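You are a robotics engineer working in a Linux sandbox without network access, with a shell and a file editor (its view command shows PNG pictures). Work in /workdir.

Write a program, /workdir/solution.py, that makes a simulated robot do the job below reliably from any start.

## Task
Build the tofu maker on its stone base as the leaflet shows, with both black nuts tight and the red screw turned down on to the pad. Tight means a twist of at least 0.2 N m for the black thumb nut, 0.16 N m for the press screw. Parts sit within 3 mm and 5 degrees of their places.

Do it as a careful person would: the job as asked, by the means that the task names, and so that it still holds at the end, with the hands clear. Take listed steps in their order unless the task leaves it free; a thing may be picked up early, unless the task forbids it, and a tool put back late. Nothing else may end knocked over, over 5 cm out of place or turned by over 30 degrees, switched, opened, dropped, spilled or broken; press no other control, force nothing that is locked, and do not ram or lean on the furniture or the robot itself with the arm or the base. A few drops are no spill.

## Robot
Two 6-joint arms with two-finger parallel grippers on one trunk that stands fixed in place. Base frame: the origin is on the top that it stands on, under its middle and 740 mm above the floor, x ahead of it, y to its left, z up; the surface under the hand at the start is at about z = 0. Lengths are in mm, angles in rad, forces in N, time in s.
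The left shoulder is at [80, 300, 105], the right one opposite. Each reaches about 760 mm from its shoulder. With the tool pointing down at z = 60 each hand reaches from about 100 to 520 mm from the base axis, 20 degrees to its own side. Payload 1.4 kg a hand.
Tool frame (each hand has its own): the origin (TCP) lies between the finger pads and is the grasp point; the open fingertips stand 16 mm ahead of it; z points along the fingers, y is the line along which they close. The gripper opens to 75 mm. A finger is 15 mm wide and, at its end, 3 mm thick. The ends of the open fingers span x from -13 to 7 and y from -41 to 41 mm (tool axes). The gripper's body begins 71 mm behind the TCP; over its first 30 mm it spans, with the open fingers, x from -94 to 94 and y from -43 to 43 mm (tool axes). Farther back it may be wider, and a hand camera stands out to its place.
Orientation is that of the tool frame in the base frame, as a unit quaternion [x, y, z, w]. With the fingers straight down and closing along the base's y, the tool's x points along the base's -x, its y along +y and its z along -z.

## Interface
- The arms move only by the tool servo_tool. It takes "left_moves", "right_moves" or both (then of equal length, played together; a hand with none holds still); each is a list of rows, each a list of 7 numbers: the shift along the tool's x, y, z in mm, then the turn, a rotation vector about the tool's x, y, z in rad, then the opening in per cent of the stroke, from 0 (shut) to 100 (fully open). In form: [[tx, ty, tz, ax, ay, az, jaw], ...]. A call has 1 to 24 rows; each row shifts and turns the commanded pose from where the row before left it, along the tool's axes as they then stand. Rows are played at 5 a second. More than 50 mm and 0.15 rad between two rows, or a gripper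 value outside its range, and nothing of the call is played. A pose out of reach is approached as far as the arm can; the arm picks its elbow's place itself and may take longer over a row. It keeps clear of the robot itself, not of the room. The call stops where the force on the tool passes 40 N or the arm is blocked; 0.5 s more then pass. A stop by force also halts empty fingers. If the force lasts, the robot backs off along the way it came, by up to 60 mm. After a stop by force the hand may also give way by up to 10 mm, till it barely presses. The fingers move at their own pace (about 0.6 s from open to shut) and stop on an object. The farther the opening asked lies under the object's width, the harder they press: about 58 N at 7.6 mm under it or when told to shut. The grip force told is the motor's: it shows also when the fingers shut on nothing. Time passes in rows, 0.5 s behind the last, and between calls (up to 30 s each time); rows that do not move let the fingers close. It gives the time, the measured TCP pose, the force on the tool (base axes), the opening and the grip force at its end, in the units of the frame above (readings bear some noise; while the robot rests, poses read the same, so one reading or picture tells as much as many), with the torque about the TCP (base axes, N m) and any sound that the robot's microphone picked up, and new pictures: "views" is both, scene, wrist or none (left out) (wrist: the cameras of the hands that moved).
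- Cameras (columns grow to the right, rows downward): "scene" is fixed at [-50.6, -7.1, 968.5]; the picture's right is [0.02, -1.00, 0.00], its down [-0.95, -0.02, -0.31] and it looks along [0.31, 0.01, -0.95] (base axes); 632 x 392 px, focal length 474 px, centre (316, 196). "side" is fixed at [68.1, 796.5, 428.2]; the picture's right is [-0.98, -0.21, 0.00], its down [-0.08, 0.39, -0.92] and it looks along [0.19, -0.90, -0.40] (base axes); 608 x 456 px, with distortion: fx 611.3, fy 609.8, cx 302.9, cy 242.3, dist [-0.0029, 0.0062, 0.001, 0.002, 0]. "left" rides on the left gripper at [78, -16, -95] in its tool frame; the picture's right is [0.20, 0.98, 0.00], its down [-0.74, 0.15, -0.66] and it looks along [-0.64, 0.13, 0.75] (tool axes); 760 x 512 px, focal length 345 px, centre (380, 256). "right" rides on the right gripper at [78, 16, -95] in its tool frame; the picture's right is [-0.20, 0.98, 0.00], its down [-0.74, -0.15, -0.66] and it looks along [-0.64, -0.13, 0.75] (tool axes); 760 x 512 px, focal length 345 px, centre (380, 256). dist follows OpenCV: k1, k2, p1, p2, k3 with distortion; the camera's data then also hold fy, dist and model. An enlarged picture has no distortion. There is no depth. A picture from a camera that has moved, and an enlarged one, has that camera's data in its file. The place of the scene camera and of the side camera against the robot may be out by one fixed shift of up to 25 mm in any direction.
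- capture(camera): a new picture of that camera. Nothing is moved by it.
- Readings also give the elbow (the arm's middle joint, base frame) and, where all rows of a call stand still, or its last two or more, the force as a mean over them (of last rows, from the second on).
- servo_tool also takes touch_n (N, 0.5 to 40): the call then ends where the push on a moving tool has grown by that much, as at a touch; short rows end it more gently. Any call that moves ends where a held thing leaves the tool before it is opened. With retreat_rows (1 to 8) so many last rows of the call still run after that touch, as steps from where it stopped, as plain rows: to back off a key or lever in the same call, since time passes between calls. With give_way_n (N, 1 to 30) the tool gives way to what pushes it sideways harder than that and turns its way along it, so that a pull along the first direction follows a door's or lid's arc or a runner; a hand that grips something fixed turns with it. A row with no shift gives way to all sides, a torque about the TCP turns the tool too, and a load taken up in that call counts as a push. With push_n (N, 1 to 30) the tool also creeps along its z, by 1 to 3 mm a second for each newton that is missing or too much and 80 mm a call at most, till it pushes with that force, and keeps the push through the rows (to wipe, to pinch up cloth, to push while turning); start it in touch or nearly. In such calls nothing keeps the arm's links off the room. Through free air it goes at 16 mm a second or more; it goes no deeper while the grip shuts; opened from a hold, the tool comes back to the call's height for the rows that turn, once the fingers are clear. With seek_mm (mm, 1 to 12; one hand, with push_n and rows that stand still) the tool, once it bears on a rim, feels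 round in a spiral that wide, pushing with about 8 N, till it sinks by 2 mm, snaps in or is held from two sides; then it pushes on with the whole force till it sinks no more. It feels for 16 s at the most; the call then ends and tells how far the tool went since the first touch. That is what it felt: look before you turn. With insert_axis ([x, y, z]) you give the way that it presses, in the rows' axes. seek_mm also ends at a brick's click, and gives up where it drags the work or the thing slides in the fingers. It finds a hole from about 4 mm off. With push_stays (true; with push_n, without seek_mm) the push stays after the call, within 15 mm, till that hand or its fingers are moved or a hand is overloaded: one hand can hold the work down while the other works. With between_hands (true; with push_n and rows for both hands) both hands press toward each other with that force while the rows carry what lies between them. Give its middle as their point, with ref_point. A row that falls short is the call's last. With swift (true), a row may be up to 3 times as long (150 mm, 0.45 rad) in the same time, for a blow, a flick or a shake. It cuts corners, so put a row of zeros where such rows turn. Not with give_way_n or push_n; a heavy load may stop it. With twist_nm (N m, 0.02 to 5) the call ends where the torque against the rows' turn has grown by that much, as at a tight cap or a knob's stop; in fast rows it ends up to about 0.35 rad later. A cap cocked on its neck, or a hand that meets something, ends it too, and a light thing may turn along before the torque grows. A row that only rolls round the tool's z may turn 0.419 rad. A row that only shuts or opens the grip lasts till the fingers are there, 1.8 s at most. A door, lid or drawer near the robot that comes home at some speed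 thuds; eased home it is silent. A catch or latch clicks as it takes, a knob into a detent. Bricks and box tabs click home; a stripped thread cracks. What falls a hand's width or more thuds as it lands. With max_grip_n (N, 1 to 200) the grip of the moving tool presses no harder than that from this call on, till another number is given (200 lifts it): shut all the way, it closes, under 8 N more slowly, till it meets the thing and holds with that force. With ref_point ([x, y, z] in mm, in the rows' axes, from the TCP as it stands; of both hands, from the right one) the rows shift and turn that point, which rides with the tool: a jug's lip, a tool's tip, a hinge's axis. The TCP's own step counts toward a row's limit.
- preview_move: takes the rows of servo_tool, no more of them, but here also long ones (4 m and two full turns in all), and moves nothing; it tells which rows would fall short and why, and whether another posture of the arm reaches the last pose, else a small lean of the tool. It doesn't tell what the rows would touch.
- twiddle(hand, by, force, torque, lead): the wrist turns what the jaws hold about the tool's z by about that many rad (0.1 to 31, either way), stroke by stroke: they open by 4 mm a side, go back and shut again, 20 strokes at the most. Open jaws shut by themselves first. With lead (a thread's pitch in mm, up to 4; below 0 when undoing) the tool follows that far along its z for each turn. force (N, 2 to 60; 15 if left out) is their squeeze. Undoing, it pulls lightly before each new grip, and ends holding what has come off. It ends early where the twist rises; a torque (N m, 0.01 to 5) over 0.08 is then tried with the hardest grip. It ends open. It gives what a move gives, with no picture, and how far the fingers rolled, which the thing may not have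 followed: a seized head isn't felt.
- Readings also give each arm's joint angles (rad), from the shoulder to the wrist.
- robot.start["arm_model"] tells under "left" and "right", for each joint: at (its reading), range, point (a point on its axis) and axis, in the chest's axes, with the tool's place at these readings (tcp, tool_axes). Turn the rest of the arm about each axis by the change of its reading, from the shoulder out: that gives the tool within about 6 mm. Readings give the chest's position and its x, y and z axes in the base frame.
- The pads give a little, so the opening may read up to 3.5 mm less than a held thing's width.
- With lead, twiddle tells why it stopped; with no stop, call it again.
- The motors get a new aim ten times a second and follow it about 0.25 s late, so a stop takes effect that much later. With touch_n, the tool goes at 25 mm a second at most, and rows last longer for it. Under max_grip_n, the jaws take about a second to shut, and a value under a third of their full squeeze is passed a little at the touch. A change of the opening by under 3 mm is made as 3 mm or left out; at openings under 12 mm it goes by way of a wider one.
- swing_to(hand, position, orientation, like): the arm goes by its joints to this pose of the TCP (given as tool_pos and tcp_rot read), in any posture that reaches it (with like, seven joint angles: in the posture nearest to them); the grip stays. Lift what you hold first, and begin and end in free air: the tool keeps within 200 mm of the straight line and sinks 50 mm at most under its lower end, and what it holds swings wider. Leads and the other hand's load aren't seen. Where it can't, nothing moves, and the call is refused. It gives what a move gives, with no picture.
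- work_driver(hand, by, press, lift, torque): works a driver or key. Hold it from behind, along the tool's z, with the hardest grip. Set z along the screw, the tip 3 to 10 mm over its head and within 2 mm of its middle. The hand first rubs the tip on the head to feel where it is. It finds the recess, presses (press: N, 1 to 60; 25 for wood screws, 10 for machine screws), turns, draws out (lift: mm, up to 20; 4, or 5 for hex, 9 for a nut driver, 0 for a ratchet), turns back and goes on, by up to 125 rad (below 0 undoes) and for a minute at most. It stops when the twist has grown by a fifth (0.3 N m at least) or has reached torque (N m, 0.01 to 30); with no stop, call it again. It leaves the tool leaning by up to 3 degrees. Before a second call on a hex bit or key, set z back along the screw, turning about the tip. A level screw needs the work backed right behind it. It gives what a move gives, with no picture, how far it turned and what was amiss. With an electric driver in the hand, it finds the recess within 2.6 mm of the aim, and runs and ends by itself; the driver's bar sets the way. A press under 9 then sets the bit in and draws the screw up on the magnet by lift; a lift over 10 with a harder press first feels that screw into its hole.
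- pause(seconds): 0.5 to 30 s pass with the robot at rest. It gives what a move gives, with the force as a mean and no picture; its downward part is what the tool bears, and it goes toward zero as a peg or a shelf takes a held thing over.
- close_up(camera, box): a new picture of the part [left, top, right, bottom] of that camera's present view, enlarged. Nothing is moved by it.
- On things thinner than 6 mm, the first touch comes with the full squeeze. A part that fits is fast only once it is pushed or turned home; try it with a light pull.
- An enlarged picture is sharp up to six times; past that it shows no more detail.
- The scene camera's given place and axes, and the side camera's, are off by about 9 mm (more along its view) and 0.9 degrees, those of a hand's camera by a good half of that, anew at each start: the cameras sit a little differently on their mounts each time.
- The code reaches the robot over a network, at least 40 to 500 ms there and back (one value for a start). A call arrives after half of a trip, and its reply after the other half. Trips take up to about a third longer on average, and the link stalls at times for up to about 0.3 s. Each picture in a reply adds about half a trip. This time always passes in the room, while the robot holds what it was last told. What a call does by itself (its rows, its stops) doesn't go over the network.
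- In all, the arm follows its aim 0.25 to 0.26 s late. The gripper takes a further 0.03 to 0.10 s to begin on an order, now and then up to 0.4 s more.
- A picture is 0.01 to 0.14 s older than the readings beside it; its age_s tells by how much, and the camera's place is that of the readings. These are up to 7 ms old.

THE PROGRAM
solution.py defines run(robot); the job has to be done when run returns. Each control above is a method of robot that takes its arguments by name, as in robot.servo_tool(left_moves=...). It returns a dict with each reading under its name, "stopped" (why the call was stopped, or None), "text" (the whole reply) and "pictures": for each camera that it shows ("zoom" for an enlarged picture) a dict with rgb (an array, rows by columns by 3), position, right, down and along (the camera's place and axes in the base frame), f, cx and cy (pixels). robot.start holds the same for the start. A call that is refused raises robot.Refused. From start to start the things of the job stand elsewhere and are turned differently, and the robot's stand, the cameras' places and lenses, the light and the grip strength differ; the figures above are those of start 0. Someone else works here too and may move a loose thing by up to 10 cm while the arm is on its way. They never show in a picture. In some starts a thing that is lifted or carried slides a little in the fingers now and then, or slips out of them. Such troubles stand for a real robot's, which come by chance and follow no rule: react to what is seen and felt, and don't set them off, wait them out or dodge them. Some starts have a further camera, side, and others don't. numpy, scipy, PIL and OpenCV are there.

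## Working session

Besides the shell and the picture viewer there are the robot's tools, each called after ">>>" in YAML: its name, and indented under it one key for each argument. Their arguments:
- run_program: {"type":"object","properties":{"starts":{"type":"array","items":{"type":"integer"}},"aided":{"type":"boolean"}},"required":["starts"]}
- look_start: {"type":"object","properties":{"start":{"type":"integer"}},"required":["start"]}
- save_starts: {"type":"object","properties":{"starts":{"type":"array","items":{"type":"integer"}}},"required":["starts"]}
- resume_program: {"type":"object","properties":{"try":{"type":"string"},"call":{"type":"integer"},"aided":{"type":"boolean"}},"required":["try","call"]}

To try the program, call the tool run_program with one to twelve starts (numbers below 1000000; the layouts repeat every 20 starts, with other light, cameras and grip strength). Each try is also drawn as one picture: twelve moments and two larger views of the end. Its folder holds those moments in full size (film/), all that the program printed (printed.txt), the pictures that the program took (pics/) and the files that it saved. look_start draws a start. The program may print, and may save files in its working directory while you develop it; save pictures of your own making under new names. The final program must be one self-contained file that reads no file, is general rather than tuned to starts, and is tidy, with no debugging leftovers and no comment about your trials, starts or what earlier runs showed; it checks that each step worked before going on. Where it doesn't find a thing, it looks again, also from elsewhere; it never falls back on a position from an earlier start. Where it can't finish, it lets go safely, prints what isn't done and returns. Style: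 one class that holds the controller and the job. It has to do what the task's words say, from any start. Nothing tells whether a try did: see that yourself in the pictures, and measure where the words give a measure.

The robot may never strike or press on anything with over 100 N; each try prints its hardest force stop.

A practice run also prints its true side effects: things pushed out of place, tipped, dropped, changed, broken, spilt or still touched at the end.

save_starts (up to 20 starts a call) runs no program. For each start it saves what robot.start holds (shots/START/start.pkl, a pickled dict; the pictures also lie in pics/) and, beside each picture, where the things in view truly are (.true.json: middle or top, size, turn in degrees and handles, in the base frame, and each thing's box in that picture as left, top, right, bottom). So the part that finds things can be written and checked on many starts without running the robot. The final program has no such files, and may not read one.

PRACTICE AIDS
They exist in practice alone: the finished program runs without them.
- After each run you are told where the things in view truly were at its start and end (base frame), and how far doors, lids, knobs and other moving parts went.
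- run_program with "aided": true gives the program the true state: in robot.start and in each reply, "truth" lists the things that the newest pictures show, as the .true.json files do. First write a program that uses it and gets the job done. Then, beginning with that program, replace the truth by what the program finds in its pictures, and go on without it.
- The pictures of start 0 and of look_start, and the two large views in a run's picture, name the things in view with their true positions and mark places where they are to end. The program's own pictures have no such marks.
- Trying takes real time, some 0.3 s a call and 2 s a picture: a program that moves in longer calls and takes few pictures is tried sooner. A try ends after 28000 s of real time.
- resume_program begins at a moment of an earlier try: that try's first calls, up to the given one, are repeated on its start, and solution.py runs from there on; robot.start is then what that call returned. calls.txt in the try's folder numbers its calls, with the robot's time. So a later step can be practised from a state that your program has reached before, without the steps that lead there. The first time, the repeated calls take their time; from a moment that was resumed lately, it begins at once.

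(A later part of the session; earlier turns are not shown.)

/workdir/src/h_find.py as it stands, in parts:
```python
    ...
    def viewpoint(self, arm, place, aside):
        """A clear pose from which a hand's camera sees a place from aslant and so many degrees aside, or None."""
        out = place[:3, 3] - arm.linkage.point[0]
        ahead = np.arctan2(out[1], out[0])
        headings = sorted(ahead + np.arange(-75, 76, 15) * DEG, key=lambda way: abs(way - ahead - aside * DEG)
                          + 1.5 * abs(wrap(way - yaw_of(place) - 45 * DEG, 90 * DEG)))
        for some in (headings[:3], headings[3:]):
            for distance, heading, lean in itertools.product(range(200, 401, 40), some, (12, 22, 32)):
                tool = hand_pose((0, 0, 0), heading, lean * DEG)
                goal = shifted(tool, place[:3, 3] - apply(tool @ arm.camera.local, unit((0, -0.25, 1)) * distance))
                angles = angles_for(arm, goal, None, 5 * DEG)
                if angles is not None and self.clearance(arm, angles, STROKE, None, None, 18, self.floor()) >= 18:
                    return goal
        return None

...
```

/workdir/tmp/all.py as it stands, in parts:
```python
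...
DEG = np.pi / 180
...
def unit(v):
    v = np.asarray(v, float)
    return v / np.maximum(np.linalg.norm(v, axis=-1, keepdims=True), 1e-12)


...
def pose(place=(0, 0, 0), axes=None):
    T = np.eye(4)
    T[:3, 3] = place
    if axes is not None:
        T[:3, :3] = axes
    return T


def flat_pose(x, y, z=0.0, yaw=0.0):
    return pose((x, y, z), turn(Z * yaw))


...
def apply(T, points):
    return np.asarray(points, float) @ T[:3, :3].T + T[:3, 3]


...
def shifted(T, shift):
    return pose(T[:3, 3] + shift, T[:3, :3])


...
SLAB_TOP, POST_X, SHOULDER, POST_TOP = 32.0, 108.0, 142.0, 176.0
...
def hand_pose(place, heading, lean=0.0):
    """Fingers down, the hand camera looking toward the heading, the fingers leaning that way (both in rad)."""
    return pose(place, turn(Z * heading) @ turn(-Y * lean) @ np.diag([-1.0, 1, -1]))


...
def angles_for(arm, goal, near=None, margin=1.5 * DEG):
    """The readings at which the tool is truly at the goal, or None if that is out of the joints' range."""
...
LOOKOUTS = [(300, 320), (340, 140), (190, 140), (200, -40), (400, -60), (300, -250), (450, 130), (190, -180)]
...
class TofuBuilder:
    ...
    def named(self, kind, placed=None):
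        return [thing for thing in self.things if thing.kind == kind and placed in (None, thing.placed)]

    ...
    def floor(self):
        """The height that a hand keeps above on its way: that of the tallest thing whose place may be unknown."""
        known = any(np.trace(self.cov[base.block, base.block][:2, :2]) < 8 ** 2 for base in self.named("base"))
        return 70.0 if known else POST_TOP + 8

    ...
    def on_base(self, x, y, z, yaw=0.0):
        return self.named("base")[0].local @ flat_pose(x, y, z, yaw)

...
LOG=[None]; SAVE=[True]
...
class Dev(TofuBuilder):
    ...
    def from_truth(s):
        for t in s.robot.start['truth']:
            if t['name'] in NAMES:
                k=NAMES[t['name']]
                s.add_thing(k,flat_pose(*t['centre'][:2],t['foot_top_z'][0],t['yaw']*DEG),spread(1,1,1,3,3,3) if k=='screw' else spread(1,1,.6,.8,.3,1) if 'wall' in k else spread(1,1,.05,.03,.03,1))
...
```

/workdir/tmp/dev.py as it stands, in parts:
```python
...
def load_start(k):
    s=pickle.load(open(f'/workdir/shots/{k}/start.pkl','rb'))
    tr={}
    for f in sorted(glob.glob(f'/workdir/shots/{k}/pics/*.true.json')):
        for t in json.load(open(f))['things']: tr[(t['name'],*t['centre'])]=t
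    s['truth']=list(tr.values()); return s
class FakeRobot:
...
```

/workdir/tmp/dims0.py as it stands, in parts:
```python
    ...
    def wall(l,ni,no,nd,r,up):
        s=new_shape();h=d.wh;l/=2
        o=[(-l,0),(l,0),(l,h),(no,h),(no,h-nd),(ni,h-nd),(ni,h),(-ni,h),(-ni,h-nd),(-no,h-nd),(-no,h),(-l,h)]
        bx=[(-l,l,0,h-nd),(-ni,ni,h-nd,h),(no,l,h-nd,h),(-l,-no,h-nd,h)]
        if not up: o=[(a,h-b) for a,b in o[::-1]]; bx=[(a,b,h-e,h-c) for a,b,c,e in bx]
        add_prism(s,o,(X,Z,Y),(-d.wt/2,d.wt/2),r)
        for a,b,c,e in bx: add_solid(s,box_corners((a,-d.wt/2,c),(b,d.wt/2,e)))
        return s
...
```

```bash
cd /workdir && cat tmp/plans.py tmp/stat.py tmp/mont.py && ls runs | tail -30 && ls runs/029_start63 | head -20 && df -h /workdir | tail -1
```

```text
from dev import *
SAVE[0]=False; LOG[0]=open('/dev/null','w')
for k in map(int,sys.argv[1:]):
    s=Dev(FakeRobot(load_start(k))); s.from_truth()
    if s.missing(): print(k,'missing',s.missing())
    s.mark_surroundings(); out=[]
    for kind,goal in s.steps():
        c=s.named(kind,False)
        if not c: out.append(kind+' MISSING'); break
        th=min(c,key=lambda t:np.linalg.norm(t.local[:3,3]-goal()[:3,3])); t0=time.time()
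        G=s.facing(s.left,goal(),0,0) if kind in THREADS else goal()
        puts=s.ways_to_hold(s.left,th,G,range(len(HOLDS[kind].grips)),final=True)
        h=s.best_hold(th,s.ways_to_hold(s.left,th,th.local,puts),puts)
        lean=lambda h:'%.0f/%.0f,%.0f'%(h.cost,np.arcsin(h.grip[0,2])/DEG,h.grip[0,3])
        if not puts: r='NOPUT'
        elif h: r=lean(h)
        else:
            p=s.plan_ferry(th,puts) if kind!='screw' else None; r='NONE' if p is None else 'F%s%.0f'%(p.arm.hand[0],p.cost)
            if p is None:
                puts=s.ways_to_hold(s.right,th,s.facing(s.right,G,0,0) if kind in THREADS else G,range(len(HOLDS[kind].grips)),final=True); h=s.best_hold(th,s.ways_to_hold(s.right,th,th.local,puts),puts)
                if h: r='R'+lean(h)
        v=''.join(a.hand[0] for a in s.arms if s.viewpoint(a,th.local@pose((0,0,15)),0) is not None)
        th.local=goal(); th.placed=True
        if s.viewpoint(s.left,th.local@pose((0,0,15)),0) is None: v+='!VIEW'
        out.append(f'{SHORT[kind]}:{r}{"" if v=="lr" else "["+v+"]"}'+(f'({time.time()-t0:.0f}s)' if time.time()-t0>4 else ''))
    print(k,' '.join(out),flush=True)
import sys,re,glob,os
import numpy as np
def nums(s): return [float(x) for x in re.findall(r'-?\d+\.?\d*(?:e[-+]?\d+)?',s)]
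res={}
for pat in sys.argv[1:]:
  for d in sorted(glob.glob('/workdir/runs/'+pat)):
    if not os.path.exists(d+'/log.txt'): continue
    kind=None; cur=[]; final=False
    def flush():
        global cur
        if cur and final: res.setdefault(kind,[]).append(d.split('start')[1]+':'+' '.join(cur))
        cur=[]
    for l in open(d+'/log.txt'):
        if l.startswith('PICK'):
            flush(); kind=re.sub(r'^(left|right) ','',l[5:l.index('[')].strip()); final=prev.startswith('hold') or '027' in d
        elif l.startswith('   sunk'): cur.append('%.0f'%nums(l)[2])
        elif l.startswith('   stir') or l.startswith('   peck'):
            c=l[3]
            if cur and cur[-1][0]==c: cur[-1]=c+'%d'%(int(cur[-1][1:])+1)
            else: cur.append(c+'1')
        prev=l
    flush()
for k,v in res.items():
    v2=[x for x in v if len(x.split())>1]
    print(k,len(v),'|',' | '.join(v2))
import cv2, numpy as np, sys
def mont(files, cols, out, scale=1.0):
    ims=[cv2.imread(f) if isinstance(f,str) else f for f in files]
    ims=[cv2.resize(i,None,fx=scale,fy=scale,interpolation=cv2.INTER_AREA if scale<1 else cv2.INTER_CUBIC) for i in ims]
    h=max(i.shape[0] for i in ims); w=max(i.shape[1] for i in ims)
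    rows=(len(ims)+cols-1)//cols
    M=np.zeros((rows*h,cols*w,3),np.uint8)
    for k,i in enumerate(ims):
        M[k//cols*h:k//cols*h+i.shape[0],k%cols*w:k%cols*w+i.shape[1]]=i
    cv2.imwrite(out,M)
if __name__=="__main__":
    mont(sys.argv[4:],int(sys.argv[2]),sys.argv[1],float(sys.argv[3]))
026_start17
026_start2
026_start20
026_start3
026_start9
027_start40
027_start41
027_start42
027_start43
027_start44
027_start45
027_start46
027_start47
027_start48
027_start49
027_start50
027_start51
028_start46
029_start60
029_start61
029_start62
029_start63
029_start64
029_start65
029_start66
029_start67
029_start68
029_start69
029_start70
029_start72
calls.txt
film
film.png
log.txt
o0008.jpg
o0009.jpg
o0011.jpg
o0014.jpg
o0015.jpg
o0016.jpg
o0017.jpg
o0018.jpg
o0020.jpg
o0023.jpg
o0024.jpg
o0025.jpg
o0028.jpg
o0035.jpg
o0038.jpg
o0039.jpg
/dev/vda        252G  4.7G   77G   6% /
```

View /workdir/start0/pics/000_scene.png

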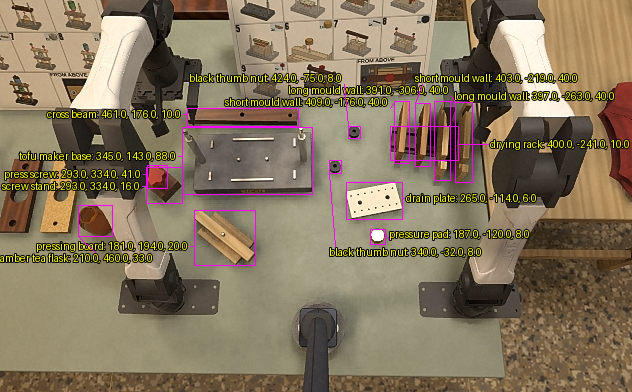

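```bash
cd /workdir && grep -h -n "TROUBLE" runs/029_*/log.txt | cut -c1-150 | sort | uniq -c | sort -rn | head -40; for k in 64 65 72 66 62 63; do echo $k; grep -c SLID runs/029_start$k/log.txt; done
cat > tmp/vp.py <<'EOF'
from dev import *
SAVE[0]=False; LOG[0]=open('/dev/null','w')
for k in map(int,sys.argv[1:]):
    s=Dev(FakeRobot(load_start(k))); s.from_truth(); s.floor=lambda:POST_TOP+8
    walls = s.named("long wall") + s.named("short wall")
    places=[pose(np.mean([wall.local[:3, 3] for wall in walls], axis=0) + Z * 30, walls[0].local[:3, :3]), s.on_base(0,0,50)]+[flat_pose(*p,20,0.3) for p in LOOKOUTS]
    out=[]
    for p in places:
        t0=time.time(); r='--'
        for arm in s.arms[::1 if p[1, 3] > -100 else -1]:
            g=s.viewpoint(arm,p,0)
            if g is not None:
                cam=g@arm.camera.local; r='%s%.0f/%.0f'%(arm.hand[0],np.linalg.norm(cam[:3,3]-p[:3,3]),g[2,3]); break
        out.append(r+('(%.1fs)'%(time.time()-t0) if time.time()-t0>1 else ''))
    print(k,*out,flush=True)
EOF
python3 - <<'EOF'
import re
p='/workdir/src/h_find.py'; s=open(p).read()
old=s[s.index("        for some in (headings[:3], headings[3:]):"):s.index("                angles = angles_for(arm, goal, None, 5 * DEG)")]
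new='''        for some in (headings[:3], headings[3:]):
            for distance, heading, lean, up in itertools.product(range(200, 401, 20), some, (12, 22, 32), (0.25, 0.1, 0.4)):
                tool = hand_pose((0, 0, 0), heading, lean * DEG)
                goal = shifted(tool, place[:3, 3] - apply(tool @ arm.camera.local, unit((0, -up, 1)) * distance))
'''
s=s.replace(old,new)
s=s.replace("                angles = angles_for(arm, goal, None, 5 * DEG)\n","                angles = angles_for(arm, goal, None, 5 * DEG) if goal[2, 3] > self.floor() + 25 else None\n")
open(p,'w').write(s)
EOF
cd tmp && OMP_NUM_THREADS=1 python3 vp.py 0 1 2 3 4 5 6 7 8 9 10 11 12
```

```text
      5 95:TROUBLE 16 no hand can get a view of a place
      5 93:TROUBLE 12 no hand can get a view of a place
      5 91:TROUBLE 8 no hand can get a view of a place
      1 93:TROUBLE 16 no hand can get a view of a place
      1 91:TROUBLE 12 no hand can get a view of a place
      1 89:TROUBLE 8 no hand can get a view of a place
      1 768:TROUBLE 413 the board does not sit in its place
      1 740:TROUBLE 426 the fingers do not get down round the nut
      1 717:TROUBLE 382 the board does not sit in its place
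      1 686:TROUBLE 382 the fingers do not get down round the nut
      1 630:TROUBLE 330 no hand can get at the short wall
      1 624:TROUBLE 329 no hand can get at the short wall
      1 622:TROUBLE 329 the short wall does not sit in its place
      1 562:TROUBLE 295 the short wall is not seen where it was
      1 423:TROUBLE 205 the short wall is not seen where it was
      1 382:TROUBLE 185 the short wall is not seen where it was
      1 351:TROUBLE 164 the long wall does not sit in its place
      1 318:TROUBLE 124 the long wall is not seen where it was
      1 314:TROUBLE 145 the long wall does not sit in its place
      1 304:TROUBLE 118 the long wall is not seen where it was
      1 292:TROUBLE 106 no hand can get at the long wall
      1 290:TROUBLE 112 the long wall is not seen where it was
      1 286:TROUBLE 105 no hand can get at the long wall
      1 280:TROUBLE 104 no hand can get at the long wall
      1 276:TROUBLE 106 the long wall is not seen where it was
      1 274:TROUBLE 103 no hand can get at the long wall
      1 268:TROUBLE 102 no hand can get at the long wall
      1 262:TROUBLE 101 no hand can get at the long wall
      1 262:TROUBLE 100 the long wall is not seen where it was
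      1 256:TROUBLE 100 no hand can get at the long wall
      1 248:TROUBLE 97 no hand can get at the long wall
      1 248:TROUBLE 94 the long wall is not seen where it was
      1 243:TROUBLE 102 the long wall is not seen where it was
      1 236:TROUBLE 90 the long wall is not seen where it was
      1 219:TROUBLE 83 the long wall slipped out of the right hand
      1 1328:TROUBLE 819 the screw is not down on its seat
      1 104:TROUBLE 15 the plate is not seen where it was
64
0
65
0
72
4
66
1
62
0
63
0
0 r320/224 l320/233 r380/221 l360/233 r360/234 l360/233 l360/233 l380/221 l360/233 l380/221
1 l360/227 l320/233 r380/221 l360/233 r360/234 l360/233 l360/233 l380/220 l360/233 l380/220
2 l360/228 l320/233 r380/221 l360/233 r360/234 l360/233 l360/233 l380/220 l360/233 l380/220
3 l360/227 l320/232 r380/220 l360/233 r360/233 l360/233 l360/233 l380/220 l360/233 l380/220
4 l360/228 l320/233 r380/222 l360/233 r360/234 l360/233 l360/233 l380/220 l360/233 l380/220
5 r320/223 l320/232 r380/221 l360/232 r360/234 l360/232 l360/232 l380/219 l360/232 l380/219
6 l360/227 l320/232 r380/220 l360/232 r360/233 l360/232 l360/232 l380/220 l360/232 l380/220
7 r320/223 l320/233 r380/220 l360/233 r360/233 l360/233 l360/233 l380/220 l360/233 l380/220
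8 r320/224 l320/233 r380/221 l360/233 r360/234 l360/233 l360/233 l380/220 l360/233 l380/220
9 l360/228 l320/233 r380/221 l360/233 r360/234 l360/233 l360/233 l380/220 l360/233 l380/220
10 l360/228 l320/233 r380/222 l360/233 r360/234 l360/233 l360/233 l380/220 l360/233 l380/220
11 l360/228 l320/233 r380/221 l360/233 r360/234 l360/233 l360/233 l380/221 l360/233 l380/221
12 l360/227 l320/233 r380/221 l360/233 r360/233 l360/233 l360/233 l380/220 l360/233 l380/220
```

```bash
cd /workdir && python3 tmp/stat.py '029*' '027*'; grep -n "slipped" runs/027_*/log.txt | cut -c1-140; sed -n '/INSTALL short wall/,$p' runs/029_start66/log.txt | grep -E "sunk|stir|held|TROUBLE|INSTALL|SET" | cut -c1-170 | head -60
```

```text
plate 17 | 42:28 s32 11 s20 13 s20
long wall 30 | 62:8 s5 1 | 64:7 s12 1 | 64:7 s2 -0 | 65:5 s12 1 | 66:6 s14 3 | 72:8 s2 0 | 41:9 s20 1 | 41:8 s11 1 | 44:2 s1 2 | 44:6 s12 1 | 45:9 s9 1 | 46:7 s11 1 | 47:2 s1 1 | 47:10 s20 2 s11 2 | 48:14 s28 10 s20 7 s20 | 49:7 s10 1 | 49:11 s10 1 | 50:6 s10 -0 | 50:12 s5 1 | 51:10 s20 11 s20 3 s20
short wall 23 | 64:29 s2 1 | 65:12 s1 1 | 66:30 s20 32 s3 1 | 41:30 s2 19 | 43:29 s4 20 | 46:28 s2 20 | 47:56 s7 19
board 13 | 66:13 s10 2 | 43:11 s20 11 s20 11 s20 | 44:10 s20 11 s20 11 s20 | 46:11 s3 -0 | 50:5 s1 6 s1 5 s20 20 s3 6 s1 6 s1 23 s20 -4
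pad 9 | 72:8 s5 -0 | 47:8 s2 0 | 50:11 s2 -1
beam 7 | 65:20 s2 0 | 72:21 s2 1 | 41:20 s3 1 | 46:21 s4 1 | 49:20 s5 0
nut 14 | 65:14 s5 7 | 65:11 s1 7 | 66:15 s19 12 s2 10 8 | 72:14 s3 8 | 46:14 s5 11 s1 7 | 49:14 s1 7
screw 6 | 66:39 s1 33 s1 23 s1 13 | 72:34 s3 10 | 49:34 s7 10
INSTALL short wall call 183 t 439.5 cpu 80
  #190 held short wall 0.84 op 11.0 grip 55.1 [ 0.3  0.   0.  -0.1 -0.2  0. ] (2 1 1) 
  #193 held short wall 0.82 op 11.0 grip 54.8 [-0.3  0.  -0.2  0.1  0.3 -0.1] (1 1 1 tilt1) 
  #194 held short wall 0.80 op 11.0 grip 54.8 [-0.1 -0.   0.1 -0.   0.2 -0. ] (2 0 -0) 
  #196 held short wall 0.78 op 11.0 grip 54.9 [-0.  -0.   0.1  0.   0.  -0. ] (1 1 0) 
   sunk [ 0.6  0.   0.1 -0.  -0.1 -0.1] [1.7 2.2 2.2]
TROUBLE 205 the short wall is not seen where it was
INSTALL short wall call 205 t 497.2 cpu 89
  #212 held short wall 0.83 op 11.0 grip 54.9 [-0.1 -0.2 -0.2  0.2  0.5 -0.3] (1 1 0 tilt1) 
  #215 held short wall 0.74 op 11.0 grip 54.9 [-0.4 -0.   0.2 -0.2 -0.6 -0. ] (3 1 0 tilt1) 
  #216 held short wall 0.74 op 11.0 grip 55.5 [-0.2  0.   0.1 -0.  -0.2 -0. ] (3 -0 1 tilt1) 
  #222 held short wall 0.78 op 11.0 grip 54.7 [-0.3 -0.   0.  -0.  -0.1  0. ] (3 -0 -1 tilt1) 
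   sunk [ 5.3 -1.1 30.4 -0.2 -1.4 -0.2] [1.  0.3 2.9]
   stir 4.0 [0. 0.] [-3.3 -2.2] [ 1.8 -0.9 30.1  0.3 -0.7  0.4] [-0.8  2.6  1.8]
   stir 4.0 [0. 0.] [ 2.2 -3.3] [ 4.5 -1.6 29.9  0.5 -0.4  0.4] [-3.1  0.9  1.4]
   stir 4.0 [0. 0.] [3.3 2.2] [ 4.6 -0.7 29.9 -0.5 -0.6  0.1] [ 0.  -0.3  2.3]
   stir 4.0 [0. 0.] [-2.2  3.3] [ 0.8 -0.1 30.1 -0.7 -0.7 -0. ] [ 2.3 -0.1  3.4]
  #227 held short wall 0.78 op 11.0 grip 54.9 [-0.2  0.   0.2 -0.  -0.1  0.1] (4 0 0 tilt1) 
   stir 5.5 [-3.8  1.1] [-8.4 -1.9] [-2.9 -1.7 30.1  0.1 -1.   0.2] [-0.7  0.7  2.3]
   stir 5.5 [-3.8  1.1] [-0.8 -3.5] [ 4.2 -2.5 29.3  0.3 -0.7  0.4] [-2.   0.7  1. ]
   stir 5.5 [-3.8  1.1] [0.8 4.1] [ 4.5 -0.6 29.4 -1.1 -0.7  0.1] [ 0.9 -2.3  1.9]
   stir 5.5 [-3.8  1.1] [-6.8  5.7] [-0.5  0.5 29.7 -1.  -1.2 -0.3] [ 3.3 -0.6  2.5]
  #232 held short wall 0.78 op 11.0 grip 55.1 [-0.1  0.   0.2 -0.1 -0.1  0. ] (3 1 -1 tilt1) 
   stir 7.0 [-5.5  2.5] [-11.4  -1.3] [-3.9 -2.2 30.4 -0.  -1.3  0.3] [ 0.   2.3 -1.5]
   stir 7.0 [-5.5  2.5] [-1.7 -3.4] [ 3.2 -2.7 30.6  0.2 -0.8  0.4] [-3.3  0.2 -0.5]
   stir 7.0 [-5.5  2.5] [0.3 6.3] [ 2.5  0.1 30.6 -1.4 -0.5 -0.1] [ 1.8 -2.1  0.7]
   stir 7.0 [-5.5  2.5] [-9.4  8.3] [-5.2  0.7 30.6 -1.5 -0.9 -0.4] [ 2.6 -1.6  2.3]
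  #237 held short wall 0.73 op 11.0 grip 55.1 [ 0.1  0.   0.1  0.1  0.2 -0.1] (4 1 -1 tilt2) 
   stir 8.5 [-4.4  3.9] [-11.6  -0.8] [-6.5 -0.7 30.2  0.1 -0.8  0.5] [-0.6  0.7  2.3]
   stir 8.5 [-4.4  3.9] [ 0.2 -3.2] [ 2.8 -2.1 30.   0.3 -0.5  0.3] [-4.3  1.1  2.7]
   stir 8.5 [-4.4  3.9] [2.7 8.5] [ 3.3  0.1 30.3 -1.7 -0.2 -0.6] [ 1.7 -3.2  3. ]
   stir 8.5 [-4.4  3.9] [-9.1 11. ] [-5.6  1.1 30.4 -2.  -0.7 -0.8] [ 2.4 -1.5  1.5]
  #242 held short wall 0.72 op 11.0 grip 54.7 [-0.   0.   0.   0.1  0.1 -0. ] (3 1 0 tilt2) 
   stir 10.0 [-2.5  4.4] [-10.9  -1.1] [-5.7 -2.  29.9 -0.1 -0.9  0.2] [-1.1  1.4  1.5]
   stir 10.0 [-2.5  4.4] [ 3. -4.] [ 8.  -3.9 27.9 -0.1 -0.9  0.5] [-2.7 -0.1 -1.4]
   stir 10.0 [-2.5  4.4] [5.8 9.9] [10.   1.  27.2 -1.5 -0.8 -0.9] [ 2.6 -2.5  2.9]
   stir 10.0 [-2.5  4.4] [-8.  12.7] [ 0.8  1.1 29.5 -2.3 -1.8 -0.8] [ 2.3 -0.6  0.8]
  #247 held short wall 0.74 op 11.0 grip 54.8 [ 0.1  0.   0.1 -0.1 -0.2  0. ] (3 1 -0 tilt3) 
  #248 held short wall 0.76 op 11.0 grip 55.0 [ 0.  -0.   0.1 -0.1 -0.2  0.1] (4 0 2 tilt1) 
  #249 held short wall 0.76 op 11.0 grip 55.6 [-0. -0. -0. -0. -0.  0.] (4 0 1 tilt1) 
  #256 held short wall 0.84 op 11.0 grip 55.6 [ 0.  -0.  -0.1  0.  -0.1 -0. ] (4 -0 -1 tilt1) 
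   sunk [ 5.  -0.4 31.9 -0.2 -1.5 -0.1] [ 0.8 -0.9  1.9]
   stir 4.0 [0. 0.] [-3.1 -2.6] [ 2.8 -1.9 32.1  0.  -0.9  0.4] [0.3 1.8 0.6]
   stir 4.0 [0. 0.] [ 2.6 -3.1] [ 3.4 -4.3 27.1 -0.2  0.5  0.2] [-2.8  0.4 -2.2]
   stir 4.0 [0. 0.] [3.1 2.6] [-4.   4.2 19.6  0.3  1.5  0.3] [ 1.7 -2.   1.1]
  #263 held short wall 0.75 op 11.0 grip 54.6 [-0.1 -0.   0.1  0.   0.2 -0. ] (4 -0 1 tilt1) 
   sunk [ 0.4 -1.6  1.1 -0.3  0.  -0.1] [0.9 0.2 2.9]
SET short wall [-1.9  0.3  0.8  0.2 -0.2  0.5]
INSTALL short wall call 270 t 629.2 cpu 103
  #280 held short wall 0.87 op 11.2 grip 54.6 [-0.2 -0.1 -0.   0.2 -0.1 -0. ] (2 -0 0 tilt1) 
  #283 held short wall 0.84 op 11.2 grip 55.6 [-0.2  0.  -0.1 -0.   0.2 -0.1] (2 0 1) 
  #284 held short wall 0.77 op 11.2 grip 54.7 [-0.   0.  -0.  -0.   0.1  0. ] (2 0 1) 
  #287 held short wall 0.75 op 11.0 grip 54.6 [-0.   0.  -0.  -0.1  0.  -0. ] (1 0 0) 
   sunk [0.5 0.4 0.5 0.1 0.  0.1] [-0.4  1.9  3.3]
TROUBLE 295 the short wall is not seen where it was
INSTALL short wall call 295 t 697.4 cpu 115
  #302 held short wall 0.85 op 11.0 grip 55.0 [ 0.  -0.1 -0.2  0.2  0.5 -0.2] (2 1 0 tilt1) 
  #305 held short wall 0.82 op 11.0 grip 55.1 [-0.4  0.   0.3 -0.2 -0.4 -0. ] (2 0 0) 
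  #306 held short wall 0.82 op 11.0 grip 54.9 [-0.1 -0.   0.1 -0.  -0.   0. ] (3 1 -0) 
  #307 held short wall 0.79 op 11.0 grip 55.2 [-0.  -0.   0.2 -0.   0.1  0. ] (2 1 1 tilt1) 
```

```bash
cd /workdir && grep -E "seen|INSPECT|INSTALL|TROUBLE|SET" runs/029_start66/log.txt | sed -n '/#222 /,/#345 /p' | cut -c1-175 | sed 's/ N[0-9]*([^)]*)//g; s/ Sc[0-9]*([^)]*)//g; s/ Pd[0-9]*([^)]*)//g; s/ Bm[0-9]*([^)]*)//g' | head -48; ls runs/027_start40 | head -30 | tr '\n' ' '; grep -l "left the tool" runs/027_*/log.txt
```

```text
  #222 t=536.7 cpu0.2 seen B63(3 0 -0) L44(-3 0 0 tilt9) L72(1 1 1)
  #227 t=546.0 cpu0.2 seen B65(3 0 -0) L80(2 0 0) L76(1 1 1)
  #232 t=555.4 cpu0.4 seen B68(3 0 -0) Bm11! L67(2 1 0 tilt2) L37!
  #237 t=564.8 cpu0.4 seen B67(3 0 -0) L27! L80(1 1 1)
  #242 t=574.4 cpu0.4 seen B61(3 0 -0) L27! L71(1 1 1 tilt2)
  #247 t=583.8 cpu1.2 seen B69(3 0 -0) Bm5! L18! L19!
  #248 t=587.8 cpu0.4 seen B68(3 0 -0) Bm0! P87(2 1 0) L7! L35!
  #249 t=589.6 cpu0.5 seen B68(3 0 -0) Bm5! P90(2 1 0) L8! L32!
  #256 t=602.3 cpu1.2 seen B67(3 0 -0) Bm4! P24! L35! L9!
  #263 t=615.8 cpu0.4 seen B72(3 0 -0) L40! L4!
  #270 t=629.2 cpu1.6 seen B47(3 0 -0) Bm26! Bd7! L14! L10! S74! S55(1 1 0)
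INSPECT short wall 0.83 71 [-2.1  1.1 -0.8  0.3 -0.2  0.5] [0.83]
  #270 t=629.2 cpu0.9 seen B47(3 0 -0) Bm25! Bd7! L15! L10! S83(2 2 0) S54(1 1 0)
SET short wall [-1.9  0.3  0.8  0.2 -0.2  0.5]
INSTALL short wall call 270 t 629.2 cpu 103
  #273 t=638.7 cpu0.6 seen B69(3 0 -1) Bm25! P89(2 1 0) L0! L30! S92(2 1 0)
INSPECT beam 0.75 115 [ 9.5 -0.2  0.5  0.2 -0.  -3.8] [0.26, 0.75]
  #273 t=638.7 cpu0.8 seen B69(3 0 -1) P90(2 1 0) L0! L30! S92(2 1 0)
  #276 t=652.0 cpu0.2 seen S85(1 0 0)
  #277 t=654.2 cpu0.2 seen S86(1 -0 0)
  #278 t=656.5 cpu0.2 seen S86(1 -0 0)
  #280 t=660.5 cpu0.1 seen
  #283 t=669.5 cpu0.6 seen B73(3 0 -1) Bd28! L6!
  #284 t=671.6 cpu0.6 seen B74(3 0 -1) Bd33! L0!
  #287 t=676.8 cpu0.5 seen B75(3 -0 -1) Bd34! L0!
  #291 t=683.2 cpu1.0 seen B62(3 -0 -0) Bd26! S68(2 1 0) S68(2 3 -1)
  #295 t=697.4 cpu0.3 seen S54(2 2 0)
TROUBLE 295 the short wall is not seen where it was
INSTALL short wall call 295 t 697.4 cpu 115
  #296 t=700.6 cpu1.5 seen B51(3 0 -0) L29! L17! S59(2 0 0) S54!
INSPECT board 0.55 101 [-9.1 -2.6 -3.7  0.9  6.1 10. ] [0.54, 0.55]
  #296 t=700.6 cpu1.2 seen B51(3 0 -0) Bd54(8 -1 -8) L27! L17! S59(2 0 0) S54!
  #297 t=706.2 cpu0.5 seen B57(3 0 -0) Bd10! P95(2 1 0) L11! L7! S54!
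INSPECT short wall 0.77 84 [-1.8 -2.9 -3.  -3.4  1.8 -0.7] [0.77]
  #297 t=706.2 cpu0.5 seen B58(3 0 -0) Bd12! P95(2 0 0) L12! L7! S77(2 1 -1)
  #298 t=710.5 cpu0.2 seen S74(2 1 -0)
  #299 t=712.6 cpu0.2 seen S73(2 1 -0)
  #300 t=715.0 cpu0.2 seen B69(3 0 -0) S67(1 1 -0)
  #302 t=719.1 cpu0.1 seen
  #305 t=728.8 cpu0.8 seen B61(3 0 -1) P94(2 1 0) L4! L28! S81(2 0 0)
  #306 t=731.0 cpu0.9 seen B62(3 0 -1) P94(2 1 0) L4! L29! S82(2 0 0)
  #307 t=733.3 cpu0.8 seen B62(3 0 -1) P94(2 1 0) L4! L27! S80(2 0 0)
  #308 t=735.6 cpu0.8 seen B62(3 0 -1) P94(2 1 0) L2! L30! S82(2 0 0)
  #322 t=760.3 cpu0.5 seen B73(3 0 -1) L27! L34! S80(2 0 0)
  #329 t=774.0 cpu0.6 seen B64(2 0 -1) P91(2 -0 0) L9! L21! S78(2 1 -0) S75!
INSPECT short wall 0.80 48 [ 0.  -0.1 -0.8 -0.1  0.1 -0.1] [0.8]
  #329 t=774.0 cpu0.6 seen B64(2 0 -1) P90(2 0 0) L10! L22! S78(2 1 -0) S79(3 -1 -1)
SET short wall [ 2.  -1.3 -0.9 -0.3 -0.4  0.1]
calls.txt film film.png log.txt o0000.jpg o0003.jpg o0005.jpg o0008.jpg o0009.jpg o0010.jpg o0012.jpg o0014.jpg o0015.jpg o0020.jpg o0023.jpg o0024.jpg o0025.jpg o0027.jpg pics printed.txt solution.py runs/027_start40/log.txt
runs/027_start41/log.txt
runs/027_start43/log.txt
runs/027_start46/log.txt
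runs/027_start51/log.txt
```

```bash
cd /workdir && for k in 64 65 72; do echo == $k; grep seen runs/029_start$k/log.txt | grep -oE " [A-Za-z]+[0-9]+!" | sed -E 's/ ([A-Za-z]+)([0-9]+)!/\1 \2/' | awk '{n[$1]++; if($2<25) m[$1]++} END{for(k in n) printf "%s:%d/%d ",k,m[k],n[k]; print ""}'; grep -E "INSPECT|SET" runs/029_start$k/log.txt | cut -c1-80 | awk '{printf "%s | ", $0} END{print ""}' | sed 's/  */ /g'; done; sed -n '730,741p' runs/029_start65/log.txt | cut -c1-160;  sed -n '674,687p' runs/029_start72/log.txt | cut -c1-160
```

```text
== 64
N:1/5 Sc:2/5 B:1/5 P:0/1 S:0/3 Bm:0/1 Bd:0/1 Pd:0/1 L:1/7 
INSPECT plate 0.86 123 [ 0.1 -0.5 -0.4 -0.2 0.3 -0.1] [0.86] | SET plate [ 0.9 -0.1 0.2 -0.2 0.4 -0.1] | INSPECT long wall 0.82 104 [-0.3 0.5 -0.7 -0.1 0. -0.2] [0.82] | SET long wall [-1.3 0. -0.1 -0.3 0. -0.4] | INSPECT long wall 0.85 88 [-0. -0.3 -0. -0.1 -0.5 -0.7] [0.85] | SET long wall [ 0.4 -0.6 -0.2 -0.2 -0.2 -0.3] | INSPECT short wall 0.78 63 [-0.3 -0. -1. -0.2 0.1 -0.4] [0.78] | SET short wall [ 0.1 -0.8 -0.2 -0.2 0.1 0. ] | INSPECT short wall 0.78 58 [ 0.2 0.6 -0.2 -0. -0. 0.1] [0.78] | SET short wall [ 0.1 0.3 -0.8 0.2 0.4 -0. ] | INSPECT board 0.73 120 [ 0.9 0.6 0.4 0.1 -1.8 0.2] [0.73] | SET board [ 1.2 -0.5 0.3 0.1 -2.2 0.1] | INSPECT pad 0.86 32 [ 0.3 -0.2 -0.5 -0. 0.4 -0.1] [0.86] | SET pad [ 1.3 0. -0.5 -0.3 0.3 -0.2] | INSPECT beam 0.92 166 [-0.2 -0.5 -0.4 0.1 0.1 -0. ] [0.92] | SET beam [-0.6 -0.7 -0.2 0.1 0. -0. ] | INSPECT nut 0.84 32 [ 0.5 -0.2 -0.4 0.1 0.8 0. ] [0.84] | INSPECT nut 0.89 31 [ 0.6 -0.3 -0.4 -0.1 0. -0. ] [0.89] | SET nut [ 1.1 -0.4 -0.6] | INSPECT nut 0.75 28 [ 0. 0.8 0.2 0. -0.2 0.1] [0.75] | INSPECT nut 0.69 25 [ 0.7 -0.5 -0.5 -0.1 -0.1 0. ] [0.69] | SET nut [ 1.6 -1.2 -1.1] | INSPECT screw 0.78 53 [ 0.3 0.1 -0.8 -0.2 0.5 0. ] [0.78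] | INSPECT screw 0.78 51 [ 1.8 -0.3 -1.4 -0. 0. -13.1] [0.57, 0.78] | SET screw [ 1.1 -0.4 -0.8] | 
== 65
Sc:1/5 N:1/9 P:0/1 S:1/5 Bm:0/1 Bd:0/1 Pd:0/2 L:3/11 
INSPECT plate 0.90 124 [ 0.3 -0.1 -0.3 0.2 0.1 -0.3] [0.9] | SET plate [-0.1 -0.8 0.2 -0.1 0.2 0.1] | INSPECT long wall 0.82 84 [ 0.3 0.3 -2.4 0.3 0.1 0.2] [0.82] | SET long wall [ 0.2 -0.2 -0.1 0. 0.1 0.4] | INSPECT long wall 0.75 117 [-4.4 -3. -0.4 -2.2 4.4 0.1] [0.75] | INSPECT long wall 0.82 99 [-0.3 -0.9 -2.1 -0. -0.1 0.4] [0.82] | SET long wall [-0.8 -0.1 0.1 0. -0.2 0.3] | INSPECT short wall 0.75 68 [-0.7 0.7 -1.1 -0. -0.2 -0. ] [0.75] | SET short wall [-1.2 0.6 0.8 -0.1 -0. 0.4] | INSPECT short wall 0.78 63 [ 0.3 0. -1. -0.4 -0.1 0.1] [0.78] | SET short wall [ 0.3 0.6 0.1 0. -0. -0.1] | INSPECT board 0.75 111 [-0.4 0.2 -0.4 -0. 0.2 0. ] [0.75] | SET board [-0.5 0.4 -0. 0. 0.2 -0.1] | INSPECT pad 0.69 28 [ 0.2 0.2 0.1 0.1 -0. -0. ] [0.69] | SET pad [ 0.4 -0.1 -0.5 0.3 0. -0.1] | INSPECT beam 0.87 164 [-0.4 -0.2 -0.3 0.2 0.5 0.1] [0.87] | SET beam [ 0.1 0.7 -0.1 0. 0.2 0.1] | INSPECT nut 0.84 34 [ 0.3 0. -0.3 0.1 -0.2 -0.1] [0.84] | INSPECT nut 0.80 30 [ 0.5 -0.1 -0.5 -0.1 0.3 -0.1] [0.8] | SET nut [ 1.1 -0.5 -1. ] | INSPECT nut 0.00 0 [0. 0. 0. 0. 0. 0.] [0.0] | INSPECT nut 0.00 0 [0. 0. 0. 0. 0. 0.] [0.0] | INSPECT nut 0.00 0 [0. 0. 0. 0. 0. 0.] [0.0] | INSPECT nut 0.84 33 [-0.1 -1.4 -0.2 0.2 0.2 -0. ] [0.84] | INSPECT nut 0.76 29 [ 0.2 -0.2 -0.3 -0.1 0.2 -0. ] [0.76] | SET nut [ 0.1 -0.5 -0.7] | INSPECT screw 0.74 51 [ 0.4 1.9 -0.5 1.2 0.4 -0.2] [0.74] | INSPECT screw 0.70 49 [ -0. -0.7 -0.8 -0.3 0.6 -11.2] [0.65, 0.7] | SET screw [ 0.4 -0.9 -0.4] | 
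== 72
N:0/5 Sc:1/3 B:0/1 P:0/1 S:0/5 Bm:0/1 Bd:0/2 Pd:0/1 L:1/3 
INSPECT plate 0.86 126 [ 0.3 -0.1 -0.3 -0.1 0. -0.1] [0.86] | SET plate [ 0.3 -0.7 0.2 -0.1 0.3 -0.4] | INSPECT long wall 0.85 91 [ 0.2 -0.1 -0.9 -0.1 0.4 -0.3] [0.85] | SET long wall [-0.1 -0.4 -0.6 -0.4 -0.2 -0.5] | INSPECT long wall 0.86 103 [ 0.5 -0. 0.2 -0.3 -0.2 -0.2] [0.86] | SET long wall [ 0.4 0.6 0.1 -0.1 -0.2 -0.4] | INSPECT short wall 0.76 68 [-0.7 0.7 -2.7 0.1 0.1 -0. ] [0.76] | SET short wall [-0.8 1.2 0.7 0.1 0.1 0.2] | INSPECT short wall 0.88 107 [-5. 0.4 0.3 -0.1 4.4 0. ] [0.88] | INSPECT short wall 0.73 56 [-0. 0.5 -2.3 0.8 -0.2 -0. ] [0.73] | SET short wall [-0.3 1. 0.1 0.8 -0.1 0. ] | INSPECT board 0.69 114 [ 0.5 0.7 1.4 0.7 -1.7 0.4] [0.69] | SET board [ 0.4 1.7 1.9 1. -1.6 0.5] | INSPECT pad 0.71 28 [ 0.3 -0.1 -0.3 0.1 0.3 0.1] [0.71] | SET pad [ 1.3 0.2 -0.9 -0.1 0.5 0.4] | INSPECT beam 0.92 169 [ 0.1 -0.5 -0.8 -0.1 0.5 -0.1] [0.92] | SET beam [ 0.3 -0.8 -0.1 -0. -0.1 0.1] | INSPECT nut 0.85 32 [ 0.5 -0.2 -0.6 0.2 0.1 0.1] [0.85] | INSPECT nut 0.86 32 [ 0.4 -0.2 -0.5 0.1 0.2 -0. ] [0.86] | SET nut [ 1. 0. -0.5] | INSPECT nut 0.90 33 [-0.5 -0.1 -0.2 0.1 0.2 0. ] [0.9] | INSPECT nut 0.72 27 [-0.4 -0.3 -0.7 0.4 0.1 -0.1] [0.72] | INSPECT nut 0.73 27 [ 1.5 -0.7 -1.2 -0.3 -0.7 5.6] [0.67, 0.73] | SET nut [ 0.7 -0.3 -0.3] | INSPECT screw 0.78 56 [-2.4 -1.6 -1.9 0. 0.8 0.1] [0.78] | INSPECT screw 0.68 46 [ 1.5 -0.3 -1. 0.7 -1. -10.7] [0.68] | SET screw [ 1.8 -0.9 -0.3] | 
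  #422 t=1029.6 cpu0.1 seen B77(1 0 0) N85(1 1 0)
#422 left at [409.3 -54.   63.8] miss [ 1.3 -1.9  7.7 -0.8 -0.7 -0.4] F [ 3.2 -3.8  0.6]
  #423 t=1031.1 cpu0.1 seen B71(1 0 0) N85(1 0 0)
#423 left at [410.2 -53.   45.9] miss [ 0.2 -1.8  0.8 -0.4 -0.3 -0.2] F [ 3.6 -5.7  0.7]
  #424 t=1033.2 cpu0.1 seen B71(1 0 0) N82(1 0 0)
#424 left at [412.6 -55.2  30.8] miss [-1.5  0.3 -8.3  0.8  0.5 -0.3] F [-0.1  0.4  2.2]
  #425 t=1034.5 cpu0.1 seen B72(1 0 0) N83(1 0 0)
#425 left at [411.9 -55.9  30.5] miss [-1.   0.9 -8.3  0.9  0.6  0.2] F [-0.2 -0.4  2. ]
  #426 t=1035.7 cpu0.1 seen B71(1 0 0) N82(1 0 0)
#426 left at [410.4 -55.1  28.8] miss [ 0.1  0.1 -6.9  0.3  0.6  0.2] F [-0.5  2.6  0.2]
TROUBLE 426 the fingers do not get down round the nut
INSTALL nut call 426 t 1035.7 cpu 142
  #377 t=928.8 cpu0.1 seen N86(-0 0 -0)
#377 left at [406.9 -90.3  67.9] miss [-0.   2.1  3.9 -0.   0.1  0.2] F [ 3.  -3.9  1.4]
  #378 t=930.7 cpu0.1 seen N89(-0 0 -0)
#378 left at [410.5 -85.9  47.1] miss [-3.6 -1.8  0.1  0.1  0.3 -0.3] F [ 2.  -2.7  1.3]
  #379 t=932.0 cpu0.1 seen N88(-0 -0 -0)
#379 left at [407.6 -86.3  45.2] miss [-0.6 -1.2  1.7 -0.  -0.1 -0.2] F [ 0.6  0.3 -0.1]
  #380 t=933.9 cpu0.1 seen N82(-0 -0 -0)
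#380 left at [406.8 -88.5  30.1] miss [ 0.1  0.3 -7.7  0.7  0.5 -0. ] F [ 0.4 -0.8  0.2]
  #381 t=935.2 cpu0.1 seen N80(-0 -0 -0)
#381 left at [406.6 -88.4  29.9] miss [ 0.2  0.6 -8.   0.7  0.4  0.2] F [ 0.2 -0.4  1.5]
  #382 t=936.4 cpu0.1 seen N83(-0 0 -0)
#382 left at [406.7 -89.4  30.1] miss [-0.   1.3 -7.9  0.8  0.5 -0.2] F [-1.5  2.4 -0.3]
TROUBLE 382 the fingers do not get down round the nut
INSTALL nut call 382 t 936.4 cpu 118
```

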